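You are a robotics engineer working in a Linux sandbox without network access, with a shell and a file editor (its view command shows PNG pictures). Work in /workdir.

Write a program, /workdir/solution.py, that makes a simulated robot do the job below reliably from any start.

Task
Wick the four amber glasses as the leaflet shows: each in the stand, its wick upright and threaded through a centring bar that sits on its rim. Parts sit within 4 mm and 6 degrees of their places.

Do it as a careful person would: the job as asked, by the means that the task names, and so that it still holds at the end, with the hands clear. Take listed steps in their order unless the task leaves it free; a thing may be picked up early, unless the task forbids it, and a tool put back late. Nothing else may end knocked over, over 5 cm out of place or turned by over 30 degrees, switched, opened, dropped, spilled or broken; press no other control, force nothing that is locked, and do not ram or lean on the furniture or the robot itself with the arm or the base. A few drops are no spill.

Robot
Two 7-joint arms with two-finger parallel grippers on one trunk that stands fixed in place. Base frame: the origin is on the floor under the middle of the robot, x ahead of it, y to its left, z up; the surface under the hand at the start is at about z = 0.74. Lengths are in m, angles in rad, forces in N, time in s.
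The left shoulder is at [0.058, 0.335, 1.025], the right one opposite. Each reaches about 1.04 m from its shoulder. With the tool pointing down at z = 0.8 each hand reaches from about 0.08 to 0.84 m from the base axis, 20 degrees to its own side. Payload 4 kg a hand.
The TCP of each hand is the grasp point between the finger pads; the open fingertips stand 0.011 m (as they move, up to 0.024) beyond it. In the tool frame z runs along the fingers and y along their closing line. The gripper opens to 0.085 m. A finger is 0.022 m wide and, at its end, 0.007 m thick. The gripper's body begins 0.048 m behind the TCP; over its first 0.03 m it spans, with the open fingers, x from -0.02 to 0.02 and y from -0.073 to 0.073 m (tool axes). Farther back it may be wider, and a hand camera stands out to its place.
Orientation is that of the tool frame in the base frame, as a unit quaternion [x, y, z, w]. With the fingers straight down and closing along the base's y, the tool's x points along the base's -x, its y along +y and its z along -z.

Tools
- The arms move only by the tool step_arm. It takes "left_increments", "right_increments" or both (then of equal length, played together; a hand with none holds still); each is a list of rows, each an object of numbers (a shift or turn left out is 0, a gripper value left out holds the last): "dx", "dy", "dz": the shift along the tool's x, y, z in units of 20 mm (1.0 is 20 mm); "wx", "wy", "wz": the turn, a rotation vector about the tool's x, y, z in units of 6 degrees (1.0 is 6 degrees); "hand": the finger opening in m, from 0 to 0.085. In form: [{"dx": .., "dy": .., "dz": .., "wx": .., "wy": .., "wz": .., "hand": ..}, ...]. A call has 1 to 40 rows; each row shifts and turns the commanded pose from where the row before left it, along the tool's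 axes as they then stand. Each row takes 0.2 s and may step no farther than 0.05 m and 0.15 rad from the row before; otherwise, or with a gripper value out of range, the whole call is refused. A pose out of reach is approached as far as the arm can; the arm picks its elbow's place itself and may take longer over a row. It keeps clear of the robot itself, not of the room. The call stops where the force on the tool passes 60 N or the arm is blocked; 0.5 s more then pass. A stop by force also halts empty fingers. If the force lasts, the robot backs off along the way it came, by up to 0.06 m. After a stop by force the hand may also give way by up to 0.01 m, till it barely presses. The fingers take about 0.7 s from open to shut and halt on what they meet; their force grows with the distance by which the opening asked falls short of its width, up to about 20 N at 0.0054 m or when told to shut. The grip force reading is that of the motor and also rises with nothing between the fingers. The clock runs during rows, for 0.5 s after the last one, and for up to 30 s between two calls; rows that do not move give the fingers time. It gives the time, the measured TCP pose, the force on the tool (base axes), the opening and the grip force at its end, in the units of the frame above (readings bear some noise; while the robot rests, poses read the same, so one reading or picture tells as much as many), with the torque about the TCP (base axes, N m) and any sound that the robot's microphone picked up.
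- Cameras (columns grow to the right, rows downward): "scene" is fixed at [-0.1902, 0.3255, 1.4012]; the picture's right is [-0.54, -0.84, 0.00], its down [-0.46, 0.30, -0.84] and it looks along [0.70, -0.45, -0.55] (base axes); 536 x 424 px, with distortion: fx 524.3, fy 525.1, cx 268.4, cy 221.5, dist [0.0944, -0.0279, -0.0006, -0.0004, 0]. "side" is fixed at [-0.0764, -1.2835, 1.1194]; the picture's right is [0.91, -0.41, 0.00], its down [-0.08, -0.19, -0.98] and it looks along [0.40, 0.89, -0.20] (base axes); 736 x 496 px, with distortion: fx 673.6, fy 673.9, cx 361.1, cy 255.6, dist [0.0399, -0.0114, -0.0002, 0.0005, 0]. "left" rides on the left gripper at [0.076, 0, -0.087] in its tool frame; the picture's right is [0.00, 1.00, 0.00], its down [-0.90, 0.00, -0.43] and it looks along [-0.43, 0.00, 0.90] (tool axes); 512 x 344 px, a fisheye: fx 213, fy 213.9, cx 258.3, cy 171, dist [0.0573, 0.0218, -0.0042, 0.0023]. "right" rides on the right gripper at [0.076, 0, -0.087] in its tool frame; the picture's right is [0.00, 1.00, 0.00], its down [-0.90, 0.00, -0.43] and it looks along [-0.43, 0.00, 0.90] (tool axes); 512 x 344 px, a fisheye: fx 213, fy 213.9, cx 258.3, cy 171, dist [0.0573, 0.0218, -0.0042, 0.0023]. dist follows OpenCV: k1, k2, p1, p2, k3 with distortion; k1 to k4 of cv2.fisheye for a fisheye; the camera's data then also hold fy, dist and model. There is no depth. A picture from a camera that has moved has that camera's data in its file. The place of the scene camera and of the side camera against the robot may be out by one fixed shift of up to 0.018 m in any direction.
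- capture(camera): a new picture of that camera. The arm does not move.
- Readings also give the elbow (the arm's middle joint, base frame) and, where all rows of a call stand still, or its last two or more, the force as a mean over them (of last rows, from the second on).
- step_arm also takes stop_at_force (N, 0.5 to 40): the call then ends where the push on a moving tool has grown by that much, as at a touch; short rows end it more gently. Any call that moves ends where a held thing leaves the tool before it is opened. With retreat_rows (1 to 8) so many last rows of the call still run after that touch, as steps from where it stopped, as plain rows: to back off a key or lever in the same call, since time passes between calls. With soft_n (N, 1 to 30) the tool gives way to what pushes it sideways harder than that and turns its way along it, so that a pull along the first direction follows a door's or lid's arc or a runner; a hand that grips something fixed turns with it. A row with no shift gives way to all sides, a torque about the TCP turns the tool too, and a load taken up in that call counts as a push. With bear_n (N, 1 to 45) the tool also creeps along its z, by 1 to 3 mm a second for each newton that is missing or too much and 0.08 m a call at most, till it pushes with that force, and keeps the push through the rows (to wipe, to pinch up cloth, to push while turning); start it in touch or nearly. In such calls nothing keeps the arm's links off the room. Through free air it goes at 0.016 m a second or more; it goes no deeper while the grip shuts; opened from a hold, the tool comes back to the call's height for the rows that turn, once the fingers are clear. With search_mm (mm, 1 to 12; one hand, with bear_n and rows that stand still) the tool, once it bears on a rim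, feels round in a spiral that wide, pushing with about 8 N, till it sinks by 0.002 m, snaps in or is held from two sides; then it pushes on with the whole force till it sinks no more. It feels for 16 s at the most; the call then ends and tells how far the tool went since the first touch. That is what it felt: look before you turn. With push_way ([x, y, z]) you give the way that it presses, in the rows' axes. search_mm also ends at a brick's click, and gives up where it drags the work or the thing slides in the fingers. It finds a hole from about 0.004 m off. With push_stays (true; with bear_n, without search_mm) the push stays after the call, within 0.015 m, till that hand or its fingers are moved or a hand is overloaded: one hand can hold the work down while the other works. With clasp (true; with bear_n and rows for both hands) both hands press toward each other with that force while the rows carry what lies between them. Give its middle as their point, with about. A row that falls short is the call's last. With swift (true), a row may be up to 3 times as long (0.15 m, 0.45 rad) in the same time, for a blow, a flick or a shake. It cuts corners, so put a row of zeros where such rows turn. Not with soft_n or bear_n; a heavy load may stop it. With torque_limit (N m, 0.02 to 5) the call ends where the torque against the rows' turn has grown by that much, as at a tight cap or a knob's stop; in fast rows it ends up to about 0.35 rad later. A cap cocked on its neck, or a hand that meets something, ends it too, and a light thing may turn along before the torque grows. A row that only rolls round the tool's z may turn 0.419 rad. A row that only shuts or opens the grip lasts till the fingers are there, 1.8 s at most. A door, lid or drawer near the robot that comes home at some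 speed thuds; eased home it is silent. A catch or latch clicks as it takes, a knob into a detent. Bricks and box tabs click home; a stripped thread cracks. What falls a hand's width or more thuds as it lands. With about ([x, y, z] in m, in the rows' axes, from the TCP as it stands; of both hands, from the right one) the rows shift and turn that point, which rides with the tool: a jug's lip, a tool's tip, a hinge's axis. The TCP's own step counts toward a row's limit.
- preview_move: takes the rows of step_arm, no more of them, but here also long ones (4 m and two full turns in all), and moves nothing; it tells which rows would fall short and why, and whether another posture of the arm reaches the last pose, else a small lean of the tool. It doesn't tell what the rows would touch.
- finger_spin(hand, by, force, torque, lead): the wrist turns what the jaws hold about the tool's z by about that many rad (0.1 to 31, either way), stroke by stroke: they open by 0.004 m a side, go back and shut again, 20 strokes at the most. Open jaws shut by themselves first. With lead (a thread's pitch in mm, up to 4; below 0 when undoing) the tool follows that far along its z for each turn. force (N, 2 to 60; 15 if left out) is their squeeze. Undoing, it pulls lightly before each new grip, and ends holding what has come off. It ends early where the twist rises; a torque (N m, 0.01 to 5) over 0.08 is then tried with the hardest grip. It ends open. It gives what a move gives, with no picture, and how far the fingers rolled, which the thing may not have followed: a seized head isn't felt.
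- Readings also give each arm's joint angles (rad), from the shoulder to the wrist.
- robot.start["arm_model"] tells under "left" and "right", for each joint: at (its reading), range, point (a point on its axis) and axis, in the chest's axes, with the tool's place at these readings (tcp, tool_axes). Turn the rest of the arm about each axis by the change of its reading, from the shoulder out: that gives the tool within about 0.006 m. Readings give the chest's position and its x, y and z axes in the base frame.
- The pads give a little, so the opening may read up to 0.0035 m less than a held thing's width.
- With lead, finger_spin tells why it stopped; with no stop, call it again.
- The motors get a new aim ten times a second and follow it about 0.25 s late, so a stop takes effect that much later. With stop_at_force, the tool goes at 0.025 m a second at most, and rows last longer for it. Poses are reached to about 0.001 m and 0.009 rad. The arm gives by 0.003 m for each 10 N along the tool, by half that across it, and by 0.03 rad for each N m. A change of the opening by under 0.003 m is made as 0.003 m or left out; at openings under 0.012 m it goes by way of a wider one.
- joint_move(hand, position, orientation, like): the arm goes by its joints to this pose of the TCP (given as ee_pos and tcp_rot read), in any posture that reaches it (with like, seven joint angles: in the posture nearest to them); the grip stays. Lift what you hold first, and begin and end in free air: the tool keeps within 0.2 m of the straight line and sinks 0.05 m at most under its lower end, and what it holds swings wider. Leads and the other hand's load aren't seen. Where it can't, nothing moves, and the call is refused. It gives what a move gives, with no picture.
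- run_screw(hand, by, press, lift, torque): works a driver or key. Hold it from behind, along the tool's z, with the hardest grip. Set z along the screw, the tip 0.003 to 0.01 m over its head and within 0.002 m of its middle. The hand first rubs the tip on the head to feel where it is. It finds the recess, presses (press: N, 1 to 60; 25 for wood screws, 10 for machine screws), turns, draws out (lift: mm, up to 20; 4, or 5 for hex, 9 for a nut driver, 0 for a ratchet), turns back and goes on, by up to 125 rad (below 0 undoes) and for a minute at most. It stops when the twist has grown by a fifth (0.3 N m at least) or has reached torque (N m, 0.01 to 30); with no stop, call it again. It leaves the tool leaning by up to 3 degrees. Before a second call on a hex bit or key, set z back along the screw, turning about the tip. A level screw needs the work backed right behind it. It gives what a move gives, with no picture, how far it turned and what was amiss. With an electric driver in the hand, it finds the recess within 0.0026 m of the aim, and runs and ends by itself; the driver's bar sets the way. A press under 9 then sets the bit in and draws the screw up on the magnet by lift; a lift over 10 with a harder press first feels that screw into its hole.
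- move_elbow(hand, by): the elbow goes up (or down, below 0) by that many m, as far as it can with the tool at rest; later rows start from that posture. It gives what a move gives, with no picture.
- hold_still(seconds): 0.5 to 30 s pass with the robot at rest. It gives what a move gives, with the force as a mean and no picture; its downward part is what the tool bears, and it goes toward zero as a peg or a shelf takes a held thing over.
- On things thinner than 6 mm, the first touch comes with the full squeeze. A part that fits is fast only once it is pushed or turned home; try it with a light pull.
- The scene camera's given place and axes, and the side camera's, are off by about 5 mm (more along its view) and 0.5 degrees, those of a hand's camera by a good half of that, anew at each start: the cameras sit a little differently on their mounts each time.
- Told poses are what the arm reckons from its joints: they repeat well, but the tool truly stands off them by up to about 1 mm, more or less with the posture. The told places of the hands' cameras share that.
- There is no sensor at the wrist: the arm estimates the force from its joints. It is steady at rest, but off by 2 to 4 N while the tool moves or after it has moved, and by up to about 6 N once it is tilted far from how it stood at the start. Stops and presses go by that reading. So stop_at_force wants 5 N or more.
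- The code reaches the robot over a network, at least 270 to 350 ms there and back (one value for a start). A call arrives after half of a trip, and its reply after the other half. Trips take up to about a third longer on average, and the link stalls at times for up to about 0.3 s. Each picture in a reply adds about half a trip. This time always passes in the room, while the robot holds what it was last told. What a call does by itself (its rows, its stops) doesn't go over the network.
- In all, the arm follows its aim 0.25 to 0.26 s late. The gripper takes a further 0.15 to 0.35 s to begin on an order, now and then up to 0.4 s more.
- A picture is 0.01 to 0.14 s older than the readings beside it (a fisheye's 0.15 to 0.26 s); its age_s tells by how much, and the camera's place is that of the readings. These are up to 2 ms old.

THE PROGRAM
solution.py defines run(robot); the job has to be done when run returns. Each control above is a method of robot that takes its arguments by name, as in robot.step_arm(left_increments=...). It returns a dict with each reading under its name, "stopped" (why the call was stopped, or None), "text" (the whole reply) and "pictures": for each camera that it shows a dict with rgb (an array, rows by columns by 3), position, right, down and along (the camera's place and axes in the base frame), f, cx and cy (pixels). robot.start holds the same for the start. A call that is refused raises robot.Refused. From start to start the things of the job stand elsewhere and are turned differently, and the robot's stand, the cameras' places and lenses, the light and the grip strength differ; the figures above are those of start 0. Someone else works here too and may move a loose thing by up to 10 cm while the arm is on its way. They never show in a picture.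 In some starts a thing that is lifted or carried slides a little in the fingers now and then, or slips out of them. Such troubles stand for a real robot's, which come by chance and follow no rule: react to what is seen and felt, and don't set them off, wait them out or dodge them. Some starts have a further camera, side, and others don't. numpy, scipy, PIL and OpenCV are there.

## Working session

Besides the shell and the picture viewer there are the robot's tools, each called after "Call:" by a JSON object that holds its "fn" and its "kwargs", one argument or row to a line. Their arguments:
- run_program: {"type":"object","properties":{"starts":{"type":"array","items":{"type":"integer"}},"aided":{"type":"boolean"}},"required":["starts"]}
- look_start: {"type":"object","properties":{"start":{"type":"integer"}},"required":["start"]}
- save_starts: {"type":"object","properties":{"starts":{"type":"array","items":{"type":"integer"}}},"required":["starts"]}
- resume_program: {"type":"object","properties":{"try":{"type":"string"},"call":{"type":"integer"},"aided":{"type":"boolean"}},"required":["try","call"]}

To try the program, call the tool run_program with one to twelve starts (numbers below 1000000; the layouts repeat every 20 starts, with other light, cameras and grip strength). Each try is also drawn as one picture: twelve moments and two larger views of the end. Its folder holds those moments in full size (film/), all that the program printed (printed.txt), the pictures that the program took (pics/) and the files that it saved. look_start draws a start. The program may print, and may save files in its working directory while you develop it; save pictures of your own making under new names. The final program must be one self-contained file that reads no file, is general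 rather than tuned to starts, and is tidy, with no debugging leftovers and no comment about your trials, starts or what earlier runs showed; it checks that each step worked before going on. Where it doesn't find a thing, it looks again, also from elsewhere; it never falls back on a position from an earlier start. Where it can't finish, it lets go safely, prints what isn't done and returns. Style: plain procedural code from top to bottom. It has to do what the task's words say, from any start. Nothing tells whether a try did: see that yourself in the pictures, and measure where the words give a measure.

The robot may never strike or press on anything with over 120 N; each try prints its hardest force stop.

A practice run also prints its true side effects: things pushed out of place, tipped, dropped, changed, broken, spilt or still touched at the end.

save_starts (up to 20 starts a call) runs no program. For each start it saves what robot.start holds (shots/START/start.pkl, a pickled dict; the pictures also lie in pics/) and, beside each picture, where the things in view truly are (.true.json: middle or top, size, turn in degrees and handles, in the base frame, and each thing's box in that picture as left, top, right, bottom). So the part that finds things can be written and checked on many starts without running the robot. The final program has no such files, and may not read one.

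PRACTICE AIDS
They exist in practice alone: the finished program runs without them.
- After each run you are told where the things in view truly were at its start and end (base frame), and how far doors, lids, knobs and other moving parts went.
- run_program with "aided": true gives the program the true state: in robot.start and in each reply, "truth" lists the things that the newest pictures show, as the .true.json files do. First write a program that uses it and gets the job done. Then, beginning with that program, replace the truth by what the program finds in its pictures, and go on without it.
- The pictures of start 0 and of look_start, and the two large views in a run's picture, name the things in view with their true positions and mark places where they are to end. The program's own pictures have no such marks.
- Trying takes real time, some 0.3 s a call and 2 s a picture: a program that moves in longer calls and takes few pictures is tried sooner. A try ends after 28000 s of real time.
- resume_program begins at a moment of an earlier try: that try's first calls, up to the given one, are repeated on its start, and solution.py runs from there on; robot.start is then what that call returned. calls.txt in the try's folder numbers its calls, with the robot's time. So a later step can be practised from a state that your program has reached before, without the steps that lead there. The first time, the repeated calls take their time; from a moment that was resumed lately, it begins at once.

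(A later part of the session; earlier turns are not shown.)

```bash
cd /workdir; cat dev/p2_motion.py; cat dev/p3_debug.py
```

```text
# What is known: world["things"] lists each thing's kind, pose, pocket and whether it sits in its place

def new_thing(kind, pose, pocket=None, sits=False):
    return {"kind": kind, "pose": pose, "pocket": pocket, "sits": sits}


def things_of(world, *kinds):
    return [thing for thing in world["things"] if thing["kind"] in kinds]


def forget(world, things):
    world["things"] = [known for known in world["things"] if all(known is not thing for thing in things)]


def seat(world, kind, pocket):
    """Where a part belongs; a bar lies across the stand."""
    return things_of(world, "stand")[0]["pose"] @ frame((POCKETS[pocket], 0, SEAT[kind])) @ spin(z=90)


def missing(world):
    placed = [(thing["kind"], thing["pocket"]) for thing in world["things"] if thing["sits"]]
    return [(kind, pocket) for kind in PARTS for pocket in range(4) if (kind, pocket) not in placed]


def floor_under(world, points):
    """Height of the table, the board or the stand under these points."""
    floor = np.full(points.shape[:-1], TABLE)
    for thing in things_of(world, "board", "stand"):
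        middle = thing["pose"][2, 3]
        over = gap(thing["kind"], thing["pose"], points * (1, 1, 0) + (0, 0, middle)) < 0.001
        floor[over] = np.maximum(floor[over], middle + SIZE[thing["kind"]][2] / 2)
    return floor


def obstacles(world, near, but=None):
    """Points on the things that stand on the board near some places."""
    skins = [carry(thing["pose"], surface(thing["kind"])) for thing in things_of(world, "stand", *PARTS) if thing is not but]
    points = np.vstack(skins + [np.zeros((0, 3))])
    inside = (points > near.min(0) - 0.3) & (points < near.max(0) + 0.3)
    return points[inside.all(1)]


# The hand's shape and the arm's reach

def hand(world):
    readings = world["readings"]
    return frame(readings["right_ee_pos"], Rotation.from_quat(readings["right_tcp_rot"]).as_matrix())


def fingertip(opening):
    return np.interp(opening, (0, 0.04, 0.064, OPEN), (0.024, 0.0226, 0.018, 0.011))


def hand_boxes(narrow, wide):
    """Low and high corners of boxes that hold the hand's one half at any opening between two."""
    tip, back, inner, outer = fingertip(narrow), fingertip(wide), narrow / 2, wide / 2
    return np.array([[(-0.011, inner, back - 0.02), (0.011, outer + 0.008, tip)],
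                     [(-0.011, inner, back - 0.038), (0.011, outer + 0.013, tip - 0.02)],
                     [(-0.016, inner, back - 0.06), (0.016, outer + 0.031, tip - 0.038)],
                     [(-0.025, -0.075, -0.08), (0.025, 0.075, -0.046)],
                     [(-0.05, -0.065, -0.37), (0.05, 0.065, -0.078)],
                     [(0.03, -0.03, -0.13), (0.1, 0.03, -0.07)]])


def hand_corners(tools, boxes):
    corners = [(x, side * y, z) for box in boxes for x in box[:, 0] for y in box[:, 1] for z in box[:, 2] for side in (1, -1)]
    return np.array(corners) @ tools[:, :3, :3].transpose(0, 2, 1) + tools[:, None, :3, 3]


def clearances(world, tools, boxes, but=None):
    """For each tool pose, the hand's distance from the floor and from the things."""
    corners = hand_corners(tools, boxes)
    local = (obstacles(world, tools[:, :3, 3], but) - tools[:, None, :3, 3]) @ tools[:, :3, :3]
    local[..., 1] = np.abs(local[..., 1])
    rooms = [np.maximum(low - local, local - high).max(2).min(1, initial=1) for low, high in boxes]
    return (corners[..., 2] - floor_under(world, corners)).min(1), np.min(rooms, axis=0)


def posture(tools):
    """Tool poses as the arm has to take them: lean (a rotation vector), turn about the vertical,
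    the last joint's roll from the middle of its range, and the wrist's place from the shoulder."""
    rotation = Rotation.from_matrix((tools @ DOWN)[..., :3, :3])
    wrist = tools[..., :3, 3] - 0.31 * tools[..., :3, 2] - SHOULDER
    middle = np.arctan2(wrist[..., 1], wrist[..., 0]) - 2.6
    quat = rotation.as_quat()
    roll = (2 * np.arctan2(quat[..., 2], quat[..., 3]) - middle + np.pi) % (2 * np.pi) - np.pi
    lean = rotation * Rotation.from_rotvec(np.multiply.outer(middle + roll, (0, 0, -1)))
    return lean.as_rotvec(), middle + roll, roll, wrist


def strain(world, tools, boxes):
    """How awkward tool poses are: for the arm, and for being near the leaflet behind the board."""
    lean, yaw, roll, wrist = posture(tools)
    lean, span = norm(lean, axis=1), norm(wrist, axis=1)
    twist = np.abs(roll) + 0.5 * lean
    cost = (lean ** 2 + 0.5 * ramp(span, 0.63, 0.71) + 0.5 * ramp(span, 0.32, 0.26) + 0.5 * ramp(twist, 2.2, 2.75)
            + 0.04 * np.abs(yaw - posture(hand(world))[1]))
    for board in things_of(world, "board"):
        corners = hand_corners(tools, boxes)
        back = carry(board["pose"], footprint("board", 0))[:, 0].max()
        cost += 3 * ramp((corners[..., 0] - 0.3 * (corners[..., 2] - TABLE)).max(1), back + 0.02, back + 0.12)
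    return np.where((span > 0.26) & (span < 0.71) & (twist < 2.75) & (lean < 1.2) & (wrist[:, 0] > 0.11), cost, np.inf)


# Moving

def path(start, goal, step):
    """Poses on the way from one to another; it bends round the shoulder where the arm cannot fold so tightly."""
    leans, yaws, _, _ = posture(np.array([start, goal]))
    shift, lean, yaw = goal[:3, 3] - start[:3, 3], leans[1] - leans[0], yaws[1] - yaws[0]
    count = int(max((norm(shift) + 0.2 * norm(lean)) / step, (abs(yaw) + norm(lean)) / 0.14)) + 1
    poses = np.array([frame(start[:3, 3] + share * shift,
                            turn(leans[0] + share * lean) @ turn((0, 0, yaws[0] + share * yaw))) @ DOWN
                      for share in np.arange(count + 1) / count])
    wrist = posture(poses)[3]
    fold = np.sqrt(np.maximum(0.255 ** 2 - wrist[:, 2] ** 2, 0)) / norm(wrist[:, :2], axis=1)
    poses[1:, :2, 3] += (wrist[:, :2] * np.maximum(fold - 1, 0)[:, None])[1:]
    return poses


def play(robot, world, rows, **stops):
    """Play rows on the right arm. Gives True after a touch that was asked for; any other stop is trouble."""
    for first in range(0, len(rows), 40):
        world["readings"] = robot.step_arm(right_increments=rows[first:first + 40], **stops)
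        note("play", world, len(rows), stops)  #DBG
        stopped = world["readings"]["stopped"]
        if stopped and "left the tool" in stopped:
            world["held"] = None
        if stopped and "as was asked" not in stopped:
            raise RuntimeError(stopped)
        if stopped:
            return True
    return False


def move(robot, world, goal, opening=None, touch=None):
    """Move the tool to a pose; with touch, slowly and only until it meets that force."""
    poses, rows = path(hand(world), goal, 0.004 if touch else 0.028), []
    for step in inv(poses[:-1]) @ poses[1:]:
        units = np.r_[step[:3, 3] / 0.02, Rotation.from_matrix(step[:3, :3]).as_rotvec(degrees=True) / 6]
        rows.append(dict(zip(("dx", "dy", "dz", "wx", "wy", "wz"), units.tolist())))
    if opening is not None:
        rows[0]["hand"] = opening
    note("goal", goal)  #DBG
    touched = play(robot, world, rows, stop_at_force=touch) if touch else play(robot, world, rows + [{"dx": 0.0}] * 2)
    off = inv(goal) @ hand(world)
    if not touched and (norm(off[:3, 3]) > 0.006 or Rotation.from_matrix(off[:3, :3]).magnitude() > 0.06):
        raise RuntimeError("the arm fell short of its goal")


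def set_fingers(robot, world, opening):
    play(robot, world, [{"dx": 0.0, "hand": float(opening)}] * 3)


def is_clear(world, tools, boxes):
    """Whether the hand, and what it holds, pass the things at these poses with room to spare."""
    if np.min(clearances(world, tools, boxes)) < 0.012:
        return False
    if world["held"] is None:
        return True
    kind, points = world["held"]["kind"], obstacles(world, tools[:, :3, 3])
    for pose in raised(tools @ world["held"]["pose"], -0.012):
        skin = carry(pose, surface(kind))
        if min((skin[:, 2] - floor_under(world, skin)).min(), gap(kind, pose, points).min(initial=1)) < 0.01:
            return False
    return True


def hover(robot, world, goal, opening=None):
    """Rise as far as it takes to pass over the things, and go to a goal or straight above it."""
    start, width = hand(world), world["readings"]["right_width"]
    boxes = hand_boxes(*sorted((width, opening or width)))
    for height in np.arange(min(start[2, 3], goal[2, 3]), 1.06, 0.008):
        up, over = (raised(pose, max(height - pose[2, 3], 0)) for pose in (start, goal))
        if is_clear(world, path(up, over, 0.015), boxes):
            break
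    if up[2, 3] > start[2, 3]:
        move(robot, world, up)
    move(robot, world, over, opening)


# Looking

def snap(robot):
    return robot.capture(camera="right")["pictures"]["right"]


def look_at(robot, world, place, yaws, distance=0.08):
    """A picture of a place from above, with the open hand turned about as one of the yaws says."""
    away = np.degrees(np.arctan2(*(place - SHOULDER)[1::-1]))
    tools, costs = [], []
    for yaw in yaws:
        for off in (0, -20, 20, -45, 45):
            for lean in (0, -15, 15, -30, 30, -45):
                for back in (0, 0.025, 0.05, 0.08):
                    tools.append(frame(place) @ spin(y=lean, z=away) @ spin(z=yaw + off - away) @ DOWN
                                 @ frame((0, 0, -distance - back)))
                    costs.append(abs(off) / 40 + 8 * back)
    tools, boxes = np.array(tools), hand_boxes(OPEN, OPEN)
    costs += strain(world, tools, boxes) + 100 * (np.min(clearances(world, tools, boxes), axis=0) < 0.015)
    if costs.min() > 100:
        raise RuntimeError("a place is out of the hand's sight")
    hover(robot, world, tools[np.argmin(costs)], OPEN)
    return snap(robot)


def two_views(robot, world, place, yaw):
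    """Views of a place with the hand along a yaw, or against it, and then across it."""
    return [make_view(look_at(robot, world, place, (way, way + 180)), world["mount"]) for way in (yaw, yaw + 90)]


def calibrate(robot, world):
    """Find how the camera truly sits on the hand, from five views of the stand."""
    stand = things_of(world, "stand")[0]
    views = []
    for yaw, lean in ((180, 0), (-90, 0), (-90, 25), (-30, 0), (-30, -25)):
        hover(robot, world, frame((*stand["pose"][:2, 3], 0.88)) @ spin(y=lean, z=yaw) @ DOWN)
        views.append(make_view(snap(robot), np.eye(4)))
    slack = [0.01, 0.01, 0.002, 0, 0, 0.05] + [0.004] * 3 + [0.007] * 3
    pose, match, mount = fit("stand", views, stand["pose"], slack, (8, 6, 5, 4, 3, 2, 2, 1.5, 1.5))
    note("calibrate", match, pose, mount)  #DBG
    if match < LEAST_MATCH["stand"]:
        raise RuntimeError("the stand is not where it was seen")
    stand["pose"], world["mount"], world["calibrated"] = pose, mount, True


def follow_stand(world, views):
    """Measure the stand again, and move what is in it along."""
    stand = things_of(world, "stand")[0]
    pose, match, _ = fit("stand", views, stand["pose"], (0.005, 0.005, 0.0002, 0, 0, 0.02))
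    note("stand", match, pose)  #DBG
    if match < LEAST_MATCH["stand"]:
        raise RuntimeError("the stand is not where it was seen")
    for thing in world["things"]:
        if thing["pocket"] is not None:
            thing["pose"] = pose @ inv(stand["pose"]) @ thing["pose"]
    stand["pose"] = pose


def sits_right(kind, off):
    """Whether a part, at this pose relative to its place, is well within the task's limits."""
    turned = abs((heading(off) + 90) % 180 - 90) if kind == "bar" else 0
    return norm(off[:3, 3]) < 0.003 and tilt(off) < 5 and turned < 4.5


def inspect(robot, world, pocket):
    """Look into a pocket from two sides, and note what is there and whether it sits right."""
    yaw = heading(things_of(world, "stand")[0]["pose"])
    yaw += 90 * round((np.degrees(posture(hand(world))[1]) - yaw) / 90)
    views = two_views(robot, world, seat(world, "bar", pocket)[:3, 3], yaw)
    follow_stand(world, views)
    middle = seat(world, "glass", pocket)[:3, 3]
    forget(world, [thing for thing in things_of(world, *PARTS) if norm((thing["pose"][:3, 3] - middle)[:2]) < 0.03])
    for kind in PARTS:
        place = seat(world, kind, pocket)
        pose, match = settle(kind, views, place)
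        if match <= LEAST_MATCH[kind]:
            poses = rests(kind, place[2, 3] - SIZE[kind][2] / 2, (0, 10, 20, 30))
            pose = (find(kind, views, middle, 0.02, poses, 1) + [None])[0]
        note("inspect", kind, pocket, match, pose, place)  #DBG
        if pose is not None and norm((pose[:3, 3] - middle)[:2]) < 0.03:
            world["things"].append(new_thing(kind, pose, pocket, sits_right(kind, inv(place) @ pose)))
        elif kind == "glass":
            break


def survey(robot, world, attempt):
    """Find the board, the stand and all parts anew, from other places at each attempt."""
    pictures = []
    for number, y in enumerate(np.linspace(-0.52, 0.2, 6) + 0.03 * (attempt % 3 - 1)):
        place = np.array([0.38 + 0.12 * ((number + attempt) % 2), y, TABLE])
        pictures.append(look_at(robot, world, place, [(180, 180, -90)[attempt % 3]], 0.24))
    views = [make_view(picture, world["mount"]) for picture in pictures]
    things, floor = [], TABLE
    for kind in ("board", "stand"):
        found = find(kind, views, (0.47, -0.15), (0.22, 0.3), rests(kind, floor), 1)
        if not found:
            raise RuntimeError(f"the {kind} is not in sight")
        things.append(new_thing(kind, found[0]))
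        floor += SIZE[kind][2]
    world["things"] = things
    if not world["calibrated"]:
        calibrate(robot, world)
        views = [make_view(picture, world["mount"]) for picture in pictures]
    board, stand = (thing["pose"][:3, 3] for thing in things)
    things[0]["pose"] = fit("board", views, things[0]["pose"], (0.005, 0.005, 0, 0, 0, 0.02))[0]
    for pocket in range(4):
        inspect(robot, world, pocket)
    on_board = TABLE + SIZE["board"][2]
    for kinds, middle, half, heights, masked in ((("glass", "bar"), board, (0.22, 0.52), (on_board,), True),
                                                 (("wick",), board, (0.15, 0.39), (on_board,), True),
                                                 (("wick",), board, (0.2, 0.5), (TABLE,), True),
                                                 (PARTS, stand, (0.06, 0.18), (floor, stand[2] + 0.057), False)):
        for kind in kinds:
            lacking = 4 - len(things_of(world, kind))
            if lacking > 0:
                poses = [pose for height in heights for pose in rests(kind, height, (0, 96))]
                others = things_of(world, "stand", *PARTS) if masked else things_of(world, kind)
                world["things"] += [new_thing(kind, pose) for pose in find(kind, views, middle, half, poses, lacking, others)]
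    note("survey", world)  #DBG


# Choosing a grip

def grips(kind):
    """Ways to grip a part: the tool's pose in its frame, its width between the fingers, and a cost."""
    styles = {  # turn about the part's z, height gripped, depth of the fingertips, width, leans, cost
        "glass": [(0, 0.005, 0.012, 0.051, (0, 15, 30, 45, 65), 0)],
        "wick": [(0, 0.027, 0.012, 0.003, (0, 15, 30), 0), (0, 0.035, 0.004, 0.003, (0, 15, 30), 0.5),
                 (0, 0, 0.004, 0.003, (45, 65), 0.5)],
        "bar": [(0, 0.0025, 0.004, 0.016, (0, 12, 25), 0), (90, 0.0025, 0.004, 0.064, range(0, 181, 5), 1)],
    }[kind]
    return [(frame((0, 0, height)) @ spin(y=lean, z=way) @ DOWN @ frame((0, 0, depth - fingertip(width))),
             width, cost + min(abs(lean) / 50, 0.5))
            for way, height, depth, width, leans, cost in styles for lean in {*leans, *(-lean for lean in leans)}]


def alike(kind, poses):
    """All poses that look the same as these."""
    return np.array([pose @ spin(z=way) for pose in poses for way in range(0, 360, 180 if kind == "bar" else 15)])


def easiest(world, tools, width, spare, but=None):
    """The easiest of some tool poses, lifted just clear of the floor if need be, and its cost."""
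    boxes = hand_boxes(width, width + spare)
    costs = strain(world, tools, boxes)
    if np.isinf(costs).all():
        return tools[0], np.inf
    tools, costs = tools[np.isfinite(costs)], costs[np.isfinite(costs)]
    lift = np.maximum(0.0005 - clearances(world, tools, boxes, but)[0], 0)
    tools[:, 2, 3] += lift
    room = clearances(world, tools, boxes, but)[1]
    costs = np.where((lift < 0.0075) & (room > 0.001), costs + 150 * lift + ramp(room, 0.008, -0.002), np.inf)
    return tools[np.argmin(costs)], costs.min()


def goals(world, thing, pocket):
    """Lists of poses to bring a part to, the best first: its place in a pocket; upright on a free spot
    of the board; a bar on its side there, which is half of turning it over."""
    kind = thing["kind"]
    if pocket is not None:
        yield alike(kind, [seat(world, kind, pocket)]), pocket
    board = things_of(world, "board")[0]["pose"]
    top = board[2, 3] + SIZE["board"][2] / 2
    spots = grid(board[:2, 3] - (0.1, 0.34), board[:2, 3] + (0.11, 0.3), 0.02, top + 0.01).reshape(-1, 3)
    room = np.min([gap(other["kind"], other["pose"], spots) for other in things_of(world, "stand", *PARTS)
                   if other is not thing], axis=0)
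    merit = 3 * np.minimum(room, 0.07) - 0.3 * np.abs(norm((spots - SHOULDER)[:, :2], axis=1) - 0.42)
    spots = spots[np.argsort(-merit)[:9:4]] - (0, 0, 0.01)
    for rolls in [(0,), (90, -90, 105, -105)][:2 if kind == "bar" else 1]:
        poses = [spin(x=roll, z=way) for roll in rolls for way in range(0, 360, 20)]
        yield np.array([raised(frame(spot) @ pose, -carry(pose, surface(kind))[:, 2].min())
                        for pose in poses for spot in spots]), None


def plan(world, thing, pocket):
    """The easiest grip for the best goal that a part can be brought to: its cost, tool pose and width."""
    picks = []
    for grip, width, price in grips(thing["kind"]):
        tool, cost = easiest(world, alike(thing["kind"], [thing["pose"]]) @ grip, width, 0.014, thing)
        if cost < np.inf:
            picks.append((price + cost, tool, width, grip))
    for rank, (poses, _) in enumerate(goals(world, thing, pocket)):
        best = (np.inf, None, None)
        for cost, tool, width, grip in sorted(picks, key=lambda pick: pick[0]):
            if cost < best[0]:
                cost += easiest(world, poses @ grip, width, 0.01, thing)[1]
                best = min(best, (cost, tool, width), key=lambda entry: entry[0])
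        if best[0] < np.inf:
            return (best[0] + 10 * rank, *best[1:])
    return np.inf, None, None


# Handling

def pick_up(robot, world, thing, pocket):
    """Look at a part from two sides and grip it in a way that suits its goal."""
    kind, place = thing["kind"], thing["pose"][:3, 3]
    tool = plan(world, thing, pocket)[1]
    views = two_views(robot, world, place, np.degrees(posture(hand(world) if tool is None else tool)[1]) - 90)
    rough = thing["pose"] if kind == "wick" else frame(place) @ spin(z=heading(thing["pose"]))
    pose, match = settle(kind, views, rough)
    last_match = fit(kind, views[-1:], pose, [0.001] * 3, (2, 1.5))[1]
    note("close", kind, match, last_match, pose)  #DBG
    if min(match, last_match) < LEAST_MATCH[kind]:
        raise RuntimeError(f"a {kind} is not where it was seen")
    thing["pose"] = pose
    _, tool, width = plan(world, thing, pocket)
    note("plan", _, tool, width)  #DBG
    if tool is None:
        raise RuntimeError(f"a {kind} lies where it cannot be gripped")
    hover(robot, world, tool, width + 0.014)
    move(robot, world, tool, touch=8)
    if hand(world)[2, 3] > tool[2, 3] + 0.003:
        raise RuntimeError(f"the fingers met something on the way to a {kind}")
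    set_fingers(robot, world, max(width - 0.007, 0))
    if not max(width - 0.004, 0.0015) < world["readings"]["right_width"] < width + 0.004:
        raise RuntimeError(f"the fingers did not close on the {kind}")
    poses = inv(hand(world)) @ alike(kind, [pose])
    world["held"] = new_thing(kind, poses[np.argmax(poses[:, 1, 1])])
    forget(world, [thing])


def see_held(world, view):
    """Measure how the held part sits between the fingers, where it may have slid."""
    held, tool = world["held"], hand(world)
    closing = np.abs(held["pose"][1, :3])
    slack = np.r_[0.0005 + 0.004 * (1 - closing), 0.01 + 0.06 * closing]
    fits = []
    for x, z in ((0, 0), (0, 0.007), (0, 0.014), (0, 0.021), (0.006, 0.003), (-0.006, 0.003), (0.012, 0), (-0.012, 0)):
        pose, match, _ = fit(held["kind"], [view], tool @ frame((x, 0, z)) @ held["pose"], slack)
        fits.append((match - 3 * np.hypot(x, z), match, pose))
    _, match, pose = max(fits, key=lambda entry: entry[0])
    note("held", held, tool, fits, match, pose)  #DBG
    if match < 0.25:
        raise RuntimeError(f"the {held['kind']} is not seen between the fingers")
    held["pose"] = inv(tool) @ pose


def placing(world, pocket):
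    """The tool pose that sets the held part down at the best of its goals, and the pocket if it is that."""
    held, width = world["held"], world["readings"]["right_width"]
    for poses, into in goals(world, held, pocket):
        tool, cost = easiest(world, poses @ inv(held["pose"]), width, 0.01)
        if cost < np.inf:
            return tool, into
    raise RuntimeError(f"there is no way to set the {held['kind']} down")


def release(robot, world):
    held = world["held"]
    world["things"].append(new_thing(held["kind"], hand(world) @ held["pose"]))
    world["held"] = None
    set_fingers(robot, world, min(world["readings"]["right_width"] + 0.011, OPEN))


def set_down(robot, world, pocket):
    """Bring the held part to a pocket, or else to a free spot, and let go of it once it rests there."""
    kind = world["held"]["kind"]
    tool, pocket = placing(world, pocket)
    for _ in range(3):
        hover(robot, world, tool)
        if pocket is None:
            break
        view = make_view(snap(robot), world["mount"])
        follow_stand(world, [view])
        see_held(world, view)
        tool, pocket = placing(world, pocket)
        if norm((tool - hand(world))[:2, 3]) < 0.005:
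            break
    entry = raised(tool, hand(world)[2, 3] - tool[2, 3])
    for wick in things_of(world, "wick"):
        if kind == "bar" and pocket is not None and wick["pocket"] == pocket:
            tip = carry(wick["pose"], (0, 0, SIZE["wick"][2] / 2))
            entry = frame(tip + (0, 0, 0.008) - seat(world, "bar", pocket)[:3, 3]) @ tool
    move(robot, world, entry)
    move(robot, world, raised(tool, -0.004), touch=8 if kind == "glass" else 5)
    note("down", world, tool)  #DBG
    if pocket is not None and hand(world)[2, 3] > tool[2, 3] + 0.004:
        raise RuntimeError(f"the {kind} did not go down to its place")
    release(robot, world)
    return pocket


def fill(robot, world, kind, pocket):
    """Work on one place until a part sits right in it."""
    for _ in range(6):
        if (kind, pocket) not in missing(world):
            return
        there = [thing for thing in things_of(world, *PARTS[PARTS.index(kind):]) if thing["pocket"] == pocket]
        loose = [thing for thing in things_of(world, kind) if thing["pocket"] is None]
        if not there + loose:
            raise RuntimeError(f"a {kind} is not in sight")
        if there:
            thing = max(there, key=lambda thing: PARTS.index(thing["kind"]))
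        else:
            middle = seat(world, kind, pocket)[:3, 3]
            thing = min(loose, key=lambda thing: plan(world, thing, pocket)[0] + 5 * norm(thing["pose"][:3, 3] - middle))
        goal = pocket if thing["kind"] == kind else None
        note("fill", kind, pocket, thing)  #DBG
        pick_up(robot, world, thing, goal)
        if set_down(robot, world, goal) is not None:
            inspect(robot, world, pocket)
    raise RuntimeError(f"a {kind} does not sit right")


def let_go(robot, world):
    """After trouble: put down what is held, and take the hand clear."""
    if world["held"] is not None:
        try:
            set_down(robot, world, None)
        except (RuntimeError, robot.Refused):
            if world["held"] is not None:
                move(robot, world, raised(hand(world), TABLE - hand(world)[2, 3]), touch=6)
                release(robot, world)
    set_fingers(robot, world, min(world["readings"]["right_width"] + 0.011, OPEN))
    move(robot, world, raised(hand(world), max(0.93 - hand(world)[2, 3], 0)))


def run(robot):
    world = {"readings": robot.start, "mount": np.eye(4), "calibrated": False, "things": [], "held": None}
    park = frame((0.52, 0.33, 1.4)) @ spin(y=55, z=180) @ DOWN
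    robot.joint_move(hand="left", position=park[:3, 3].tolist(), like=[0, 0, 0, 1.1, 0, 1.1, 0],
                     orientation=Rotation.from_matrix(park[:3, :3]).as_quat().tolist())
    world["readings"] = robot.joint_move(hand="right", position=[0.47, -0.42, 1.02], orientation=[1, 0, 0, 0],
                                         like=[-0.2, 0.35, 0, 1.6, 0, 1.2, 0.2])
    for attempt in range(12):
        try:
            if attempt > 0:
                let_go(robot, world)
            survey(robot, world, attempt)
            for kind in PARTS:
                loose = [thing["pose"][:3, 3] for thing in things_of(world, kind) if thing["pocket"] is None]
                for pocket in sorted(range(4), key=lambda p: -sum(norm(seat(world, kind, p)[:3, 3] - at) for at in loose)):
                    fill(robot, world, kind, pocket)
            for pocket in range(4):
                inspect(robot, world, pocket)
            if not missing(world):
                break
        except (RuntimeError, robot.Refused) as trouble:
            print("Starting over:", trouble)
            note("trouble", trouble)  #DBG
    let_go(robot, world)
    print("Not done:", ", ".join(f"{kind} {pocket + 1}" for kind, pocket in missing(world)) or "nothing")


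import pickle as _pickle, time as _time, traceback as _tb
np.set_printoptions(precision=1, suppress=True, linewidth=200)
_F = None; _PICS = []; _N = [0]; _GOAL = [None]
def _p(P): return 'None' if P is None else '(%.4f %.4f %.4f t%.0f h%.0f)' % (*P[:3, 3], tilt(P), heading(P))
def _t(T):
    lean, yaw, roll, wrist = posture(T)
    return '(%.4f %.4f %.4f yaw%.0f lean%.0f)' % (*T[:3, 3], np.degrees(yaw), np.degrees(norm(lean)))
def _w(*a):
    if _F: print(*a, file=_F, flush=True)
def note(what, *a):
    if what == 'goal': _GOAL[0] = a[0]
    elif what == 'play':
        w, n, stops = a; r = w['readings']; T = hand(w); G = _GOAL[0]; _GOAL[0] = None
        extra = {k: str(v)[:110] for k, v in r.items() if 'out of reach' in k or k == 'heard' or (k == 'stopped' and v)}
        _w('   m%d' % _N[0], n, _t(T), 'err', (T[:3, 3] - G[:3, 3]) * 1e3 if G is not None else '', 'w', r['right_width'], 'F', r['right_wrist_force'], 'q', np.array(r['right_joint angles']), 't%.0f' % r['clock'], extra or '')
    elif what == 'settle': _w('      settle', a[0], ' '.join('%.2f/%.2f/t%.0f' % (f[0], f[1], tilt(f[2])) for f in sorted(a[1], key=lambda f: -f[0])[:3]))
    elif what == 'find': _w('      find', a[0], '%.2f %.2f' % a[1:3], _p(a[3]))
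    elif what == 'calibrate': _w('CAL %.2f' % a[0], _p(a[1]), a[2][:3, 3] * 1e3, Rotation.from_matrix(a[2][:3, :3]).as_rotvec() * 1e3); _PICS.append(('mount', a[2]))
    elif what == 'stand': _w('      stand %.2f' % a[0], _p(a[1]))
    elif what == 'inspect':
        kind, pocket, match, pose, place = a
        off = None if pose is None else inv(place) @ pose
        _w('  INSPECT', kind, pocket, '%.2f' % match, _p(pose), '' if off is None else 'off %s t%.1f h%.1f %s' % (off[:3, 3] * 1e3, tilt(off), heading(off), 'ok' if sits_right(kind, off) else 'BAD'))
    elif what == 'survey':
        for t in a[0]['things']: _w('SURVEY', t['kind'], _p(t['pose']), t['pocket'], t['sits'])
    elif what == 'close': _w('  CLOSE', a[0], '%.2f %.2f' % a[1:3], _p(a[3]))
    elif what == 'plan': _w('  PLAN %.2f' % a[0], _t(a[1]) if a[1] is not None else None, a[2])
    elif what == 'held':
        held, tool, fits, match, pose = a; new = inv(tool) @ pose
        _w('  HELD', held['kind'], '%.2f' % match, 'slid', (new[:3, 3] - held['pose'][:3, 3]) * 1e3, np.degrees(Rotation.from_matrix(new[:3, :3] @ held['pose'][:3, :3].T).as_rotvec()), _p(pose), ' '.join('%.2f' % f[1] for f in fits))
        _PICS.append(('held', held['kind'], held['pose'].copy(), tool))
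    elif what == 'down': _w('  DOWN', (hand(a[0])[:3, 3] - a[1][:3, 3]) * 1e3, _p(hand(a[0]) @ a[0]['held']['pose']))
    elif what == 'fill': _w('FILL', a[0], a[1], a[2]['kind'], _p(a[2]['pose']), 'cpu %.0f' % _time.process_time())
    elif what == 'trouble': _w('TROUBLE', a[0])
class _Robot:
    def __init__(s, r): s.r = r; s.start = r.start; s.Refused = r.Refused
    def __getattr__(s, name):
        def call(**k):
            out = getattr(s.r, name)(**k); _N[0] += 1
            if name == 'capture':
                _PICS.append(('pic', _N[0], dict(out['pictures'][k['camera']]), out.get('truth'))); _w('      pic', _N[0])
            if name == 'joint_move': _w('joint_move', out[k['hand'] + '_ee_pos'], out[k['hand'] + '_joint angles'], out[k['hand'] + '_elbow'], out['stopped'])
            return out
        return call
_run = run
def run(robot):
    global _F
    _F = open('dev_log.txt', 'w')
    try: _run(_Robot(robot))
    except BaseException: _w(_tb.format_exc()); raise
    finally: _w('END cpu %.0f' % _time.process_time()); _pickle.dump(_PICS, open('log.pkl', 'wb')); _F.close()
```

```bash
cd /workdir; ls runs/011_start118 runs/011_start118/film; grep -v '^   m\|      pic\|settle' runs/011_start118/dev_log.txt | cut -c1-200 | head -150; cat dev/data.py; cat dev/t_close.py
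```

```text
runs/011_start118:
calls.txt
dev_log.txt
film
film.png
log.pkl
pics
printed.txt
solution.py

runs/011_start118/film:
00_0s.png
01_40s.png
02_83s.png
03_140s.png
04_197s.png
05_282s.png
06_445s.png
07_627s.png
08_817s.png
09_963s.png
10_1131s.png
11_1317s.png
joint_move [0.52, 0.3301, 1.4006] [-0.173, -0.176, -0.117, 1.283, -0.065, 1.079, 0.051] [-0.0139, 0.323, 1.4391] None
joint_move [0.4699, -0.42, 1.0197] [-0.244, 0.295, -0.037, 1.595, 0.014, 1.253, 0.204] [0.1768, -0.3651, 1.4281] None
      find board 0.86 0.78 (0.4066 -0.1684 0.7448 t0 h90)
      find stand 0.99 0.68 (0.4708 -0.1686 0.7637 t0 h90)
CAL 0.69 (0.4678 -0.1701 0.7622 t0 h90) [1.1 1.3 1.8] [-2.   3.2 -7.7]
      stand 0.67 (0.4669 -0.1700 0.7622 t0 h90)
      find glass 0.83 0.21 (0.4754 -0.3000 0.7792 t35 h60)
      find glass 0.52 0.20 (0.4584 -0.2701 0.7887 t27 h-0)
  INSPECT glass 0 0.18 None 
      stand 0.71 (0.4677 -0.1699 0.7621 t0 h90)
      find glass 0.71 0.21 (0.4752 -0.2091 0.7873 t29 h-0)
      find glass 0.58 0.12 (0.4674 -0.2325 0.7965 t30 h-180)
      find glass 0.49 0.11 (0.4554 -0.1853 0.7993 t23 h-2)
  INSPECT glass 1 0.18 None 
      stand 0.73 (0.4682 -0.1701 0.7622 t0 h90)
      find glass 0.69 0.24 (0.4780 -0.1384 0.7752 t22 h60)
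      find glass 0.59 0.18 (0.4585 -0.1128 0.7900 t26 h-0)
      find glass 0.53 0.11 (0.4522 -0.1483 0.7806 t26 h-60)
  INSPECT glass 2 0.25 None 
      stand 0.71 (0.4688 -0.1702 0.7622 t0 h90)
      find glass 0.80 0.21 (0.4593 -0.0351 0.7883 t26 h-0)
      find glass 0.68 0.25 (0.4490 -0.0772 0.7702 t90 h92)
      find glass 0.53 0.17 (0.4750 -0.0481 0.7888 t31 h60)
  INSPECT glass 3 0.25 None 
      find glass 0.89 0.49 (0.4844 0.2151 0.7765 t2 h60)
      find glass 0.87 0.43 (0.3543 0.1408 0.7761 t3 h0)
      find glass 0.87 0.48 (0.4531 0.0586 0.7764 t5 h-0)
      find glass 0.86 0.47 (0.2849 -0.0127 0.7757 t2 h-120)
      find bar 0.96 0.59 (0.3225 -0.5465 0.7575 t4 h86)
      find bar 0.96 0.58 (0.4316 -0.5352 0.7554 t1 h102)
      find bar 0.96 0.66 (0.2480 -0.2028 0.7578 t6 h66)
      find bar 0.90 0.66 (0.5930 -0.4336 0.7356 t9 h103)
      find wick 0.74 0.42 (0.4344 -0.3857 0.7927 t1 h-0)
      find wick 0.72 0.38 (0.4327 -0.4602 0.7916 t0 h0)
      find wick 0.69 0.32 (0.5035 -0.4565 0.7914 t3 h-0)
      find wick 0.69 0.37 (0.5048 -0.3853 0.7929 t1 h0)
      find wick 0.65 0.05 (0.2640 -0.0443 0.7926 t8 h-0)
      find wick 0.65 0.08 (0.2626 0.0204 0.7925 t7 h0)
      find wick 0.56 0.14 (0.2638 -0.5588 0.7580 t100 h165)
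      find wick 0.54 0.13 (0.2552 -0.0358 0.7919 t3 h-0)
      find wick 0.50 0.04 (0.2557 0.2127 0.7550 t96 h-150)
      find wick 0.47 0.21 (0.5065 -0.4215 0.7449 t92 h-91)
      find wick 0.47 0.18 (0.4260 -0.3487 0.7544 t100 h-81)
      find wick 0.76 0.06 (0.2109 -0.2121 0.7441 t96 h76)
      find wick 0.74 0.04 (0.2120 0.1833 0.7422 t93 h78)
      find wick 0.72 0.17 (0.2134 -0.0258 0.7467 t96 h72)
      find wick 0.71 0.04 (0.2086 0.2430 0.7429 t95 h-76)
      find wick 0.71 0.05 (0.2126 0.0311 0.7425 t94 h-72)
      find wick 0.69 0.15 (0.5006 -0.0524 0.7830 t94 h-92)
      find wick 0.66 0.12 (0.4440 -0.2980 0.7780 t93 h82)
      find wick 0.58 0.12 (0.5057 -0.1005 0.7827 t96 h91)
      find wick 0.58 0.18 (0.4739 -0.0059 0.7759 t97 h180)
      find wick 0.55 0.15 (0.4496 -0.3044 0.7789 t92 h89)
SURVEY board (0.4045 -0.1701 0.7448 t0 h90) None False
SURVEY stand (0.4688 -0.1702 0.7622 t0 h90) None False
SURVEY glass (0.4844 0.2151 0.7765 t2 h60) None False
SURVEY glass (0.3543 0.1408 0.7761 t3 h0) None False
SURVEY glass (0.4531 0.0586 0.7764 t5 h-0) None False
SURVEY glass (0.2849 -0.0127 0.7757 t2 h-120) None False
SURVEY bar (0.3225 -0.5465 0.7575 t4 h86) None False
SURVEY bar (0.4316 -0.5352 0.7554 t1 h102) None False
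SURVEY bar (0.2480 -0.2028 0.7578 t6 h66) None False
SURVEY bar (0.5930 -0.4336 0.7356 t9 h103) None False
SURVEY wick (0.4344 -0.3857 0.7927 t1 h-0) None False
SURVEY wick (0.4327 -0.4602 0.7916 t0 h0) None False
SURVEY wick (0.5048 -0.3853 0.7929 t1 h0) None False
FILL glass 0 glass (0.2849 -0.0127 0.7757 t2 h-120) cpu 17
  CLOSE glass 0.74 0.77 (0.2867 -0.0126 0.7770 t1 h-120)
  PLAN 0.02 (0.2869 -0.0127 0.7905 yaw0 lean1) 0.051
      stand 0.50 (0.4673 -0.1699 0.7622 t0 h90)
  HELD glass 0.64 slid [-0.5  0.  -0.5] [ 0.1 -0.4 -0. ] (0.4715 -0.2869 0.8336 t0 h-29) 0.64 0.50 0.22 0.20 0.15 0.64 0.14 0.40
  DOWN [-0.9 -0.4  1.8] (0.4673 -0.2873 0.7935 t0 h-29)
      stand 0.57 (0.4671 -0.1698 0.7622 t0 h90)
  INSPECT glass 0 0.68 (0.4675 -0.2871 0.7931 t2 h-180) off [0.4 0.4 1.3] t1.5 h-0.0 ok
      find wick 0.76 0.34 (0.4805 -0.2698 0.8130 t22 h113)
      find wick 0.73 0.18 (0.4507 -0.3031 0.8122 t26 h77)
      find wick 0.71 0.18 (0.4870 -0.2965 0.8130 t21 h23)
      find wick 0.70 0.12 (0.4559 -0.2752 0.8136 t21 h67)
      find wick 0.68 0.14 (0.4661 -0.2965 0.8109 t34 h92)
  INSPECT wick 0 0.10 None 
  INSPECT bar 0 0.07 None 
FILL glass 1 glass (0.4531 0.0586 0.7764 t5 h-0) cpu 19
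  CLOSE glass 0.72 0.75 (0.4547 0.0580 0.7769 t1 h-0)
  PLAN 0.00 (0.4549 0.0579 0.7903 yaw-90 lean1) 0.051
      stand 0.38 (0.4677 -0.1703 0.7622 t0 h90)
  HELD glass 0.55 slid [ 0.2  0.4 -0.6] [-0.2 -0.1 -0. ] (0.4669 -0.2085 0.8329 t0 h-90) 0.55 0.55 0.17 0.14 0.16 0.54 0.19 0.13
  DOWN [0.7 0.2 1.7] (0.4687 -0.2092 0.7934 t0 h-90)
      stand 0.51 (0.4677 -0.1699 0.7622 t0 h90)
  INSPECT glass 1 0.70 (0.4695 -0.2088 0.7934 t1 h-180) off [-1.4 -0.   1.7] t1.1 h-0.0 ok
      find wick 0.75 0.24 (0.4796 -0.1898 0.8120 t19 h112)
      find wick 0.69 0.19 (0.4613 -0.2105 0.8111 t28 h-84)
      find wick 0.69 0.22 (0.4684 -0.2343 0.8144 t11 h85)
      find wick 0.68 0.18 (0.4886 -0.2179 0.8127 t20 h22)
      find wick 0.66 0.19 (0.4551 -0.2304 0.8133 t8 h42)
  INSPECT wick 1 0.12 None 
  INSPECT bar 1 0.08 None 
FILL glass 2 glass (0.3543 0.1408 0.7761 t3 h0) cpu 20
  CLOSE glass 0.75 0.77 (0.3559 0.1412 0.7769 t1 h0)
  PLAN 0.03 (0.3561 0.1411 0.7904 yaw0 lean1) 0.051
      stand 0.45 (0.4693 -0.1702 0.7621 t0 h91)
  HELD glass 0.64 slid [-0.4  0.1 -0. ] [ 0.1 -0.5 -0. ] (0.4675 -0.1310 0.8314 t0 h-44) 0.64 0.64 0.17 0.14 0.20 0.64 0.20 0.13
  DOWN [-0.8  0.1  1.4] (0.4681 -0.1311 0.7931 t0 h-44)
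      stand 0.48 (0.4684 -0.1700 0.7621 t0 h90)
  INSPECT glass 2 0.68 (0.4685 -0.1307 0.7932 t1 h-180) off [-0.5 -0.3  1.5] t1.0 h0.0 ok
      find wick 0.77 0.18 (0.4534 -0.1182 0.8126 t21 h-157)
      find wick 0.74 0.09 (0.4656 -0.1454 0.8136 t25 h90)
      find wick 0.68 0.27 (0.4891 -0.1197 0.8112 t33 h123)
      find wick 0.68 0.22 (0.4885 -0.1524 0.8141 t17 h-180)
      find wick 0.67 0.11 (0.4813 -0.1364 0.8112 t28 h31)
  INSPECT wick 2 0.11 None 
  INSPECT bar 2 0.03 None 
FILL glass 3 glass (0.4844 0.2151 0.7765 t2 h60) cpu 21
  CLOSE glass 0.72 0.79 (0.4857 0.2142 0.7769 t1 h60)
  PLAN 0.43 (0.4859 0.2140 0.7904 yaw-90 lean1) 0.051
      stand 0.30 (0.4690 -0.1708 0.7621 t0 h90)
TROUBLE the stand is not where it was seen
  DOWN [-0.4 -0.3  0.8] (0.3242 -0.0105 0.7776 t0 h-80)
      find board 0.93 0.61 (0.4049 -0.1699 0.7443 t0 h90)
      find stand 0.99 0.42 (0.4692 -0.1697 0.7627 t0 h90)
      stand 0.39 (0.4673 -0.1704 0.7627 t0 h91)
  INSPECT glass 0 0.66 (0.4677 -0.2870 0.7936 t1 h-179) off [ 0.7 -0.4  1.5] t1.3 h0.0 ok
      find wick 0.74 0.26 (0.4787 -0.3078 0.8134 t34 h46)
      find wick 0.74 0.30 (0.4853 -0.2750 0.8128 t20 h-22)
      find wick 0.73 0.16 (0.4544 -0.3058 0.8134 t27 h77)
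      find wick 0.69 0.13 (0.4514 -0.2726 0.8108 t27 h92)
      find wick 0.67 0.14 (0.4686 -0.2948 0.8115 t31 h169)
  INSPECT wick 0 0.10 None 
  INSPECT bar 0 0.07 None 
      stand 0.38 (0.4678 -0.1701 0.7625 t0 h90)
  INSPECT glass 1 0.69 (0.4697 -0.2091 0.7932 t2 h-180) off [-1.7  0.   1.2] t1.6 h-0.0 ok
      find wick 0.75 0.19 (0.4819 -0.1912 0.8129 t18 h112)
      find wick 0.72 0.23 (0.4645 -0.2146 0.8117 t30 h76)
      find wick 0.71 0.23 (0.4684 -0.2344 0.8148 t12 h85)
      find wick 0.68 0.27 (0.4917 -0.2197 0.8147 t20 h-135)
      find wick 0.67 0.40 (0.4490 -0.2279 0.8114 t31 h-0)
  INSPECT wick 1 0.12 (0.4490 -0.2279 0.8114 t31 h-0) off [19.2 18.7 -2. ] t30.9 h179.6 BAD
  INSPECT bar 1 0.08 None 
      stand 0.46 (0.4684 -0.1699 0.7625 t0 h90)
  INSPECT glass 2 0.65 (0.4692 -0.1305 0.7933 t1 h-180) off [-1.1 -0.4  1.3] t1.3 h-0.0 ok
      find wick 0.76 0.14 (0.4840 -0.1182 0.8120 t21 h-23)
      find wick 0.71 0.15 (0.4572 -0.1326 0.8109 t34 h15)
      find wick 0.68 0.11 (0.4711 -0.1453 0.8139 t26 h90)
      find wick 0.68 0.29 (0.4553 -0.1531 0.8139 t17 h42)
      find wick 0.67 0.12 (0.4885 -0.1394 0.8112 t28 h31)
  INSPECT wick 2 0.11 None 
  INSPECT bar 2 0.06 None 
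      stand 0.50 (0.4690 -0.1703 0.7625 t0 h90)
      find glass 0.79 0.23 (0.4592 -0.0337 0.7911 t26 h-0)
      find glass 0.69 0.12 (0.4487 -0.0759 0.7907 t7 h0)
      find glass 0.52 0.15 (0.4752 -0.0498 0.7890 t30 h60)
import sys; sys.path.insert(0,'/workdir/dev')
from lib import *
from p1_vision import *
import p1_vision
NOTES=[]
p1_vision.note=lambda *a:NOTES.append(a)
import os,time
np.set_printoptions(precision=2,suppress=True,linewidth=220)
RUNS+=sorted(glob.glob('/workdir/runs/008_*'))
NAME={'glass':'amber glass','wick':'long wick','bar':'centring bar','stand':'pouring stand','board':'blue work board'}
def tpose(t): return frame(t['centre'])@spin(z=t['yaw'])
def tcp(l): h=l['cam']; return frame(l['last'][h+'_ee_pos'],Rotation.from_quat(l['last'][h+'_tcp_rot']).as_matrix())
def prepare(r):
    L=logof(r); S=tpose([t for l in L for t in l['truth'] if 'stand' in t['name']][0]); M={}
    for h,loose in(('right',[.01,.01,.002,0,0,.05]),('left',[.0003,.0003,.0003,0,0,.003])):
        V=[make_view(l['pic'],np.eye(4)) for l in L if l['tag']=='cal' and l['cam']==h]
        S,m,M[h]=fit('stand',V,S,loose+[.004]*3+[.007]*3,(8,6,5,4,3,2,2,1.5,1.5))
    for l in L:
        if l['cam'] in M: l['view']=make_view(l['pic'],M[l['cam']])
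    return L,S
def nearest(l,name,p=None):
    T=[t for t in l['truth'] if NAME[name]==t['name']]; p=tcp(l)[:3,3] if p is None else p
    return min(T,key=lambda t:norm(t['centre']-p)) if T else None
def truths(ls,kind): return list({tuple(t['centre']):t for l in ls for t in l['truth'] if t['name']==NAME[kind]}.values())
def draw(view,pose,kind,size=70,scale=4):
    c=project(view,pose[:3,3]); x0,y0=int(c[0])-size//2,int(c[1])-size//2
    A=np.array([[scale,0,-x0*scale+(scale-1)/2],[0,scale,-y0*scale+(scale-1)/2]],float)
    im=cv2.warpAffine(np.clip(view['colour']*[125,150,170],0,255).astype(np.uint8),A,(size*scale,size*scale),flags=cv2.INTER_CUBIC)
    for m in marks(kind,(inv(pose)@view['pose'])[:3,3]):
        for u in project(view,carry(pose,m[0])): cv2.circle(im,tuple(np.round(A@np.r_[u,1]).astype(int).tolist()),1,(0,255,0),-1)
    return im
def data(only=None):
    for r in RUNS:
        s=int(r.split('start')[1])
        if only is None or s in only: yield (s,)+prepare(r)
def report(kind,T):
    out=[];T=list(T)
    for _,k,sc,m,P in [n for n in NOTES if n[0]=='find']:
        t=min(T,key=lambda t:norm(t['centre']-P[:3,3])) if T else None; d=norm(t['centre']-P[:3,3])*1e3 if t else 999
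        out.append('%.2f/%.2f '%(sc,m)+('d%.0f t%.0f%s'%(d,tilt(P),'(%d)'%t['tilt'] if t['tilt']>2 else '') if d<20 else 'FALSE'+(str(P[:3,3]) if m>LEAST_MATCH[k] else '')))
    NOTES.clear(); return kind+': '+', '.join(out)
from data import *
def show(kind,ls,t):
    V=[l['view'] for l in ls]; NOTES.clear(); t0=time.time()
    P=find(kind,V,t['centre']+np.array([.003,-.002,0]),0.03,rests(kind,.749,(0,96))+rests(kind,.74,(0,96)),1)
    fs=[n for n in NOTES if n[0]=='settle'][0][2] if NOTES else []
    return '%s t%d -> %s [%s]'%(kind,t['tilt'],'%s t%.0f'%(np.round((P[0][:3,3]-t['centre'])*1e3,1),tilt(P[0])) if P else 'NONE',' '.join('%.2f/t%.0f'%(f[0],tilt(f[2])) for f in sorted(fs,key=lambda f:-f[0])[:3]))
for s,L,S in data([int(a) for a in sys.argv[1:]] or None):
    for tag,kind in(('flipped','bar'),('lying centring bar','bar'),('lying long wick','wick'),('lying amber glass','glass'),('tilted','bar'),('tilted','glass'),('bar','bar'),('wick','wick')):
        ls=[l for l in L if l['tag']==tag and l['cam']=='right']; n=2 if tag in('bar','wick') or (s==18 and tag=='flipped') else 3
        for i in range(0,len(ls)-1,n):
            if n==2 and i>2: break
            aim=carry(tcp(ls[i]),(0,0,0.09)); t=nearest(ls[i],kind,aim)
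            if t and norm(t['centre']-aim)<0.06: print(s,tag,show(kind,ls[i:i+2],t))
```

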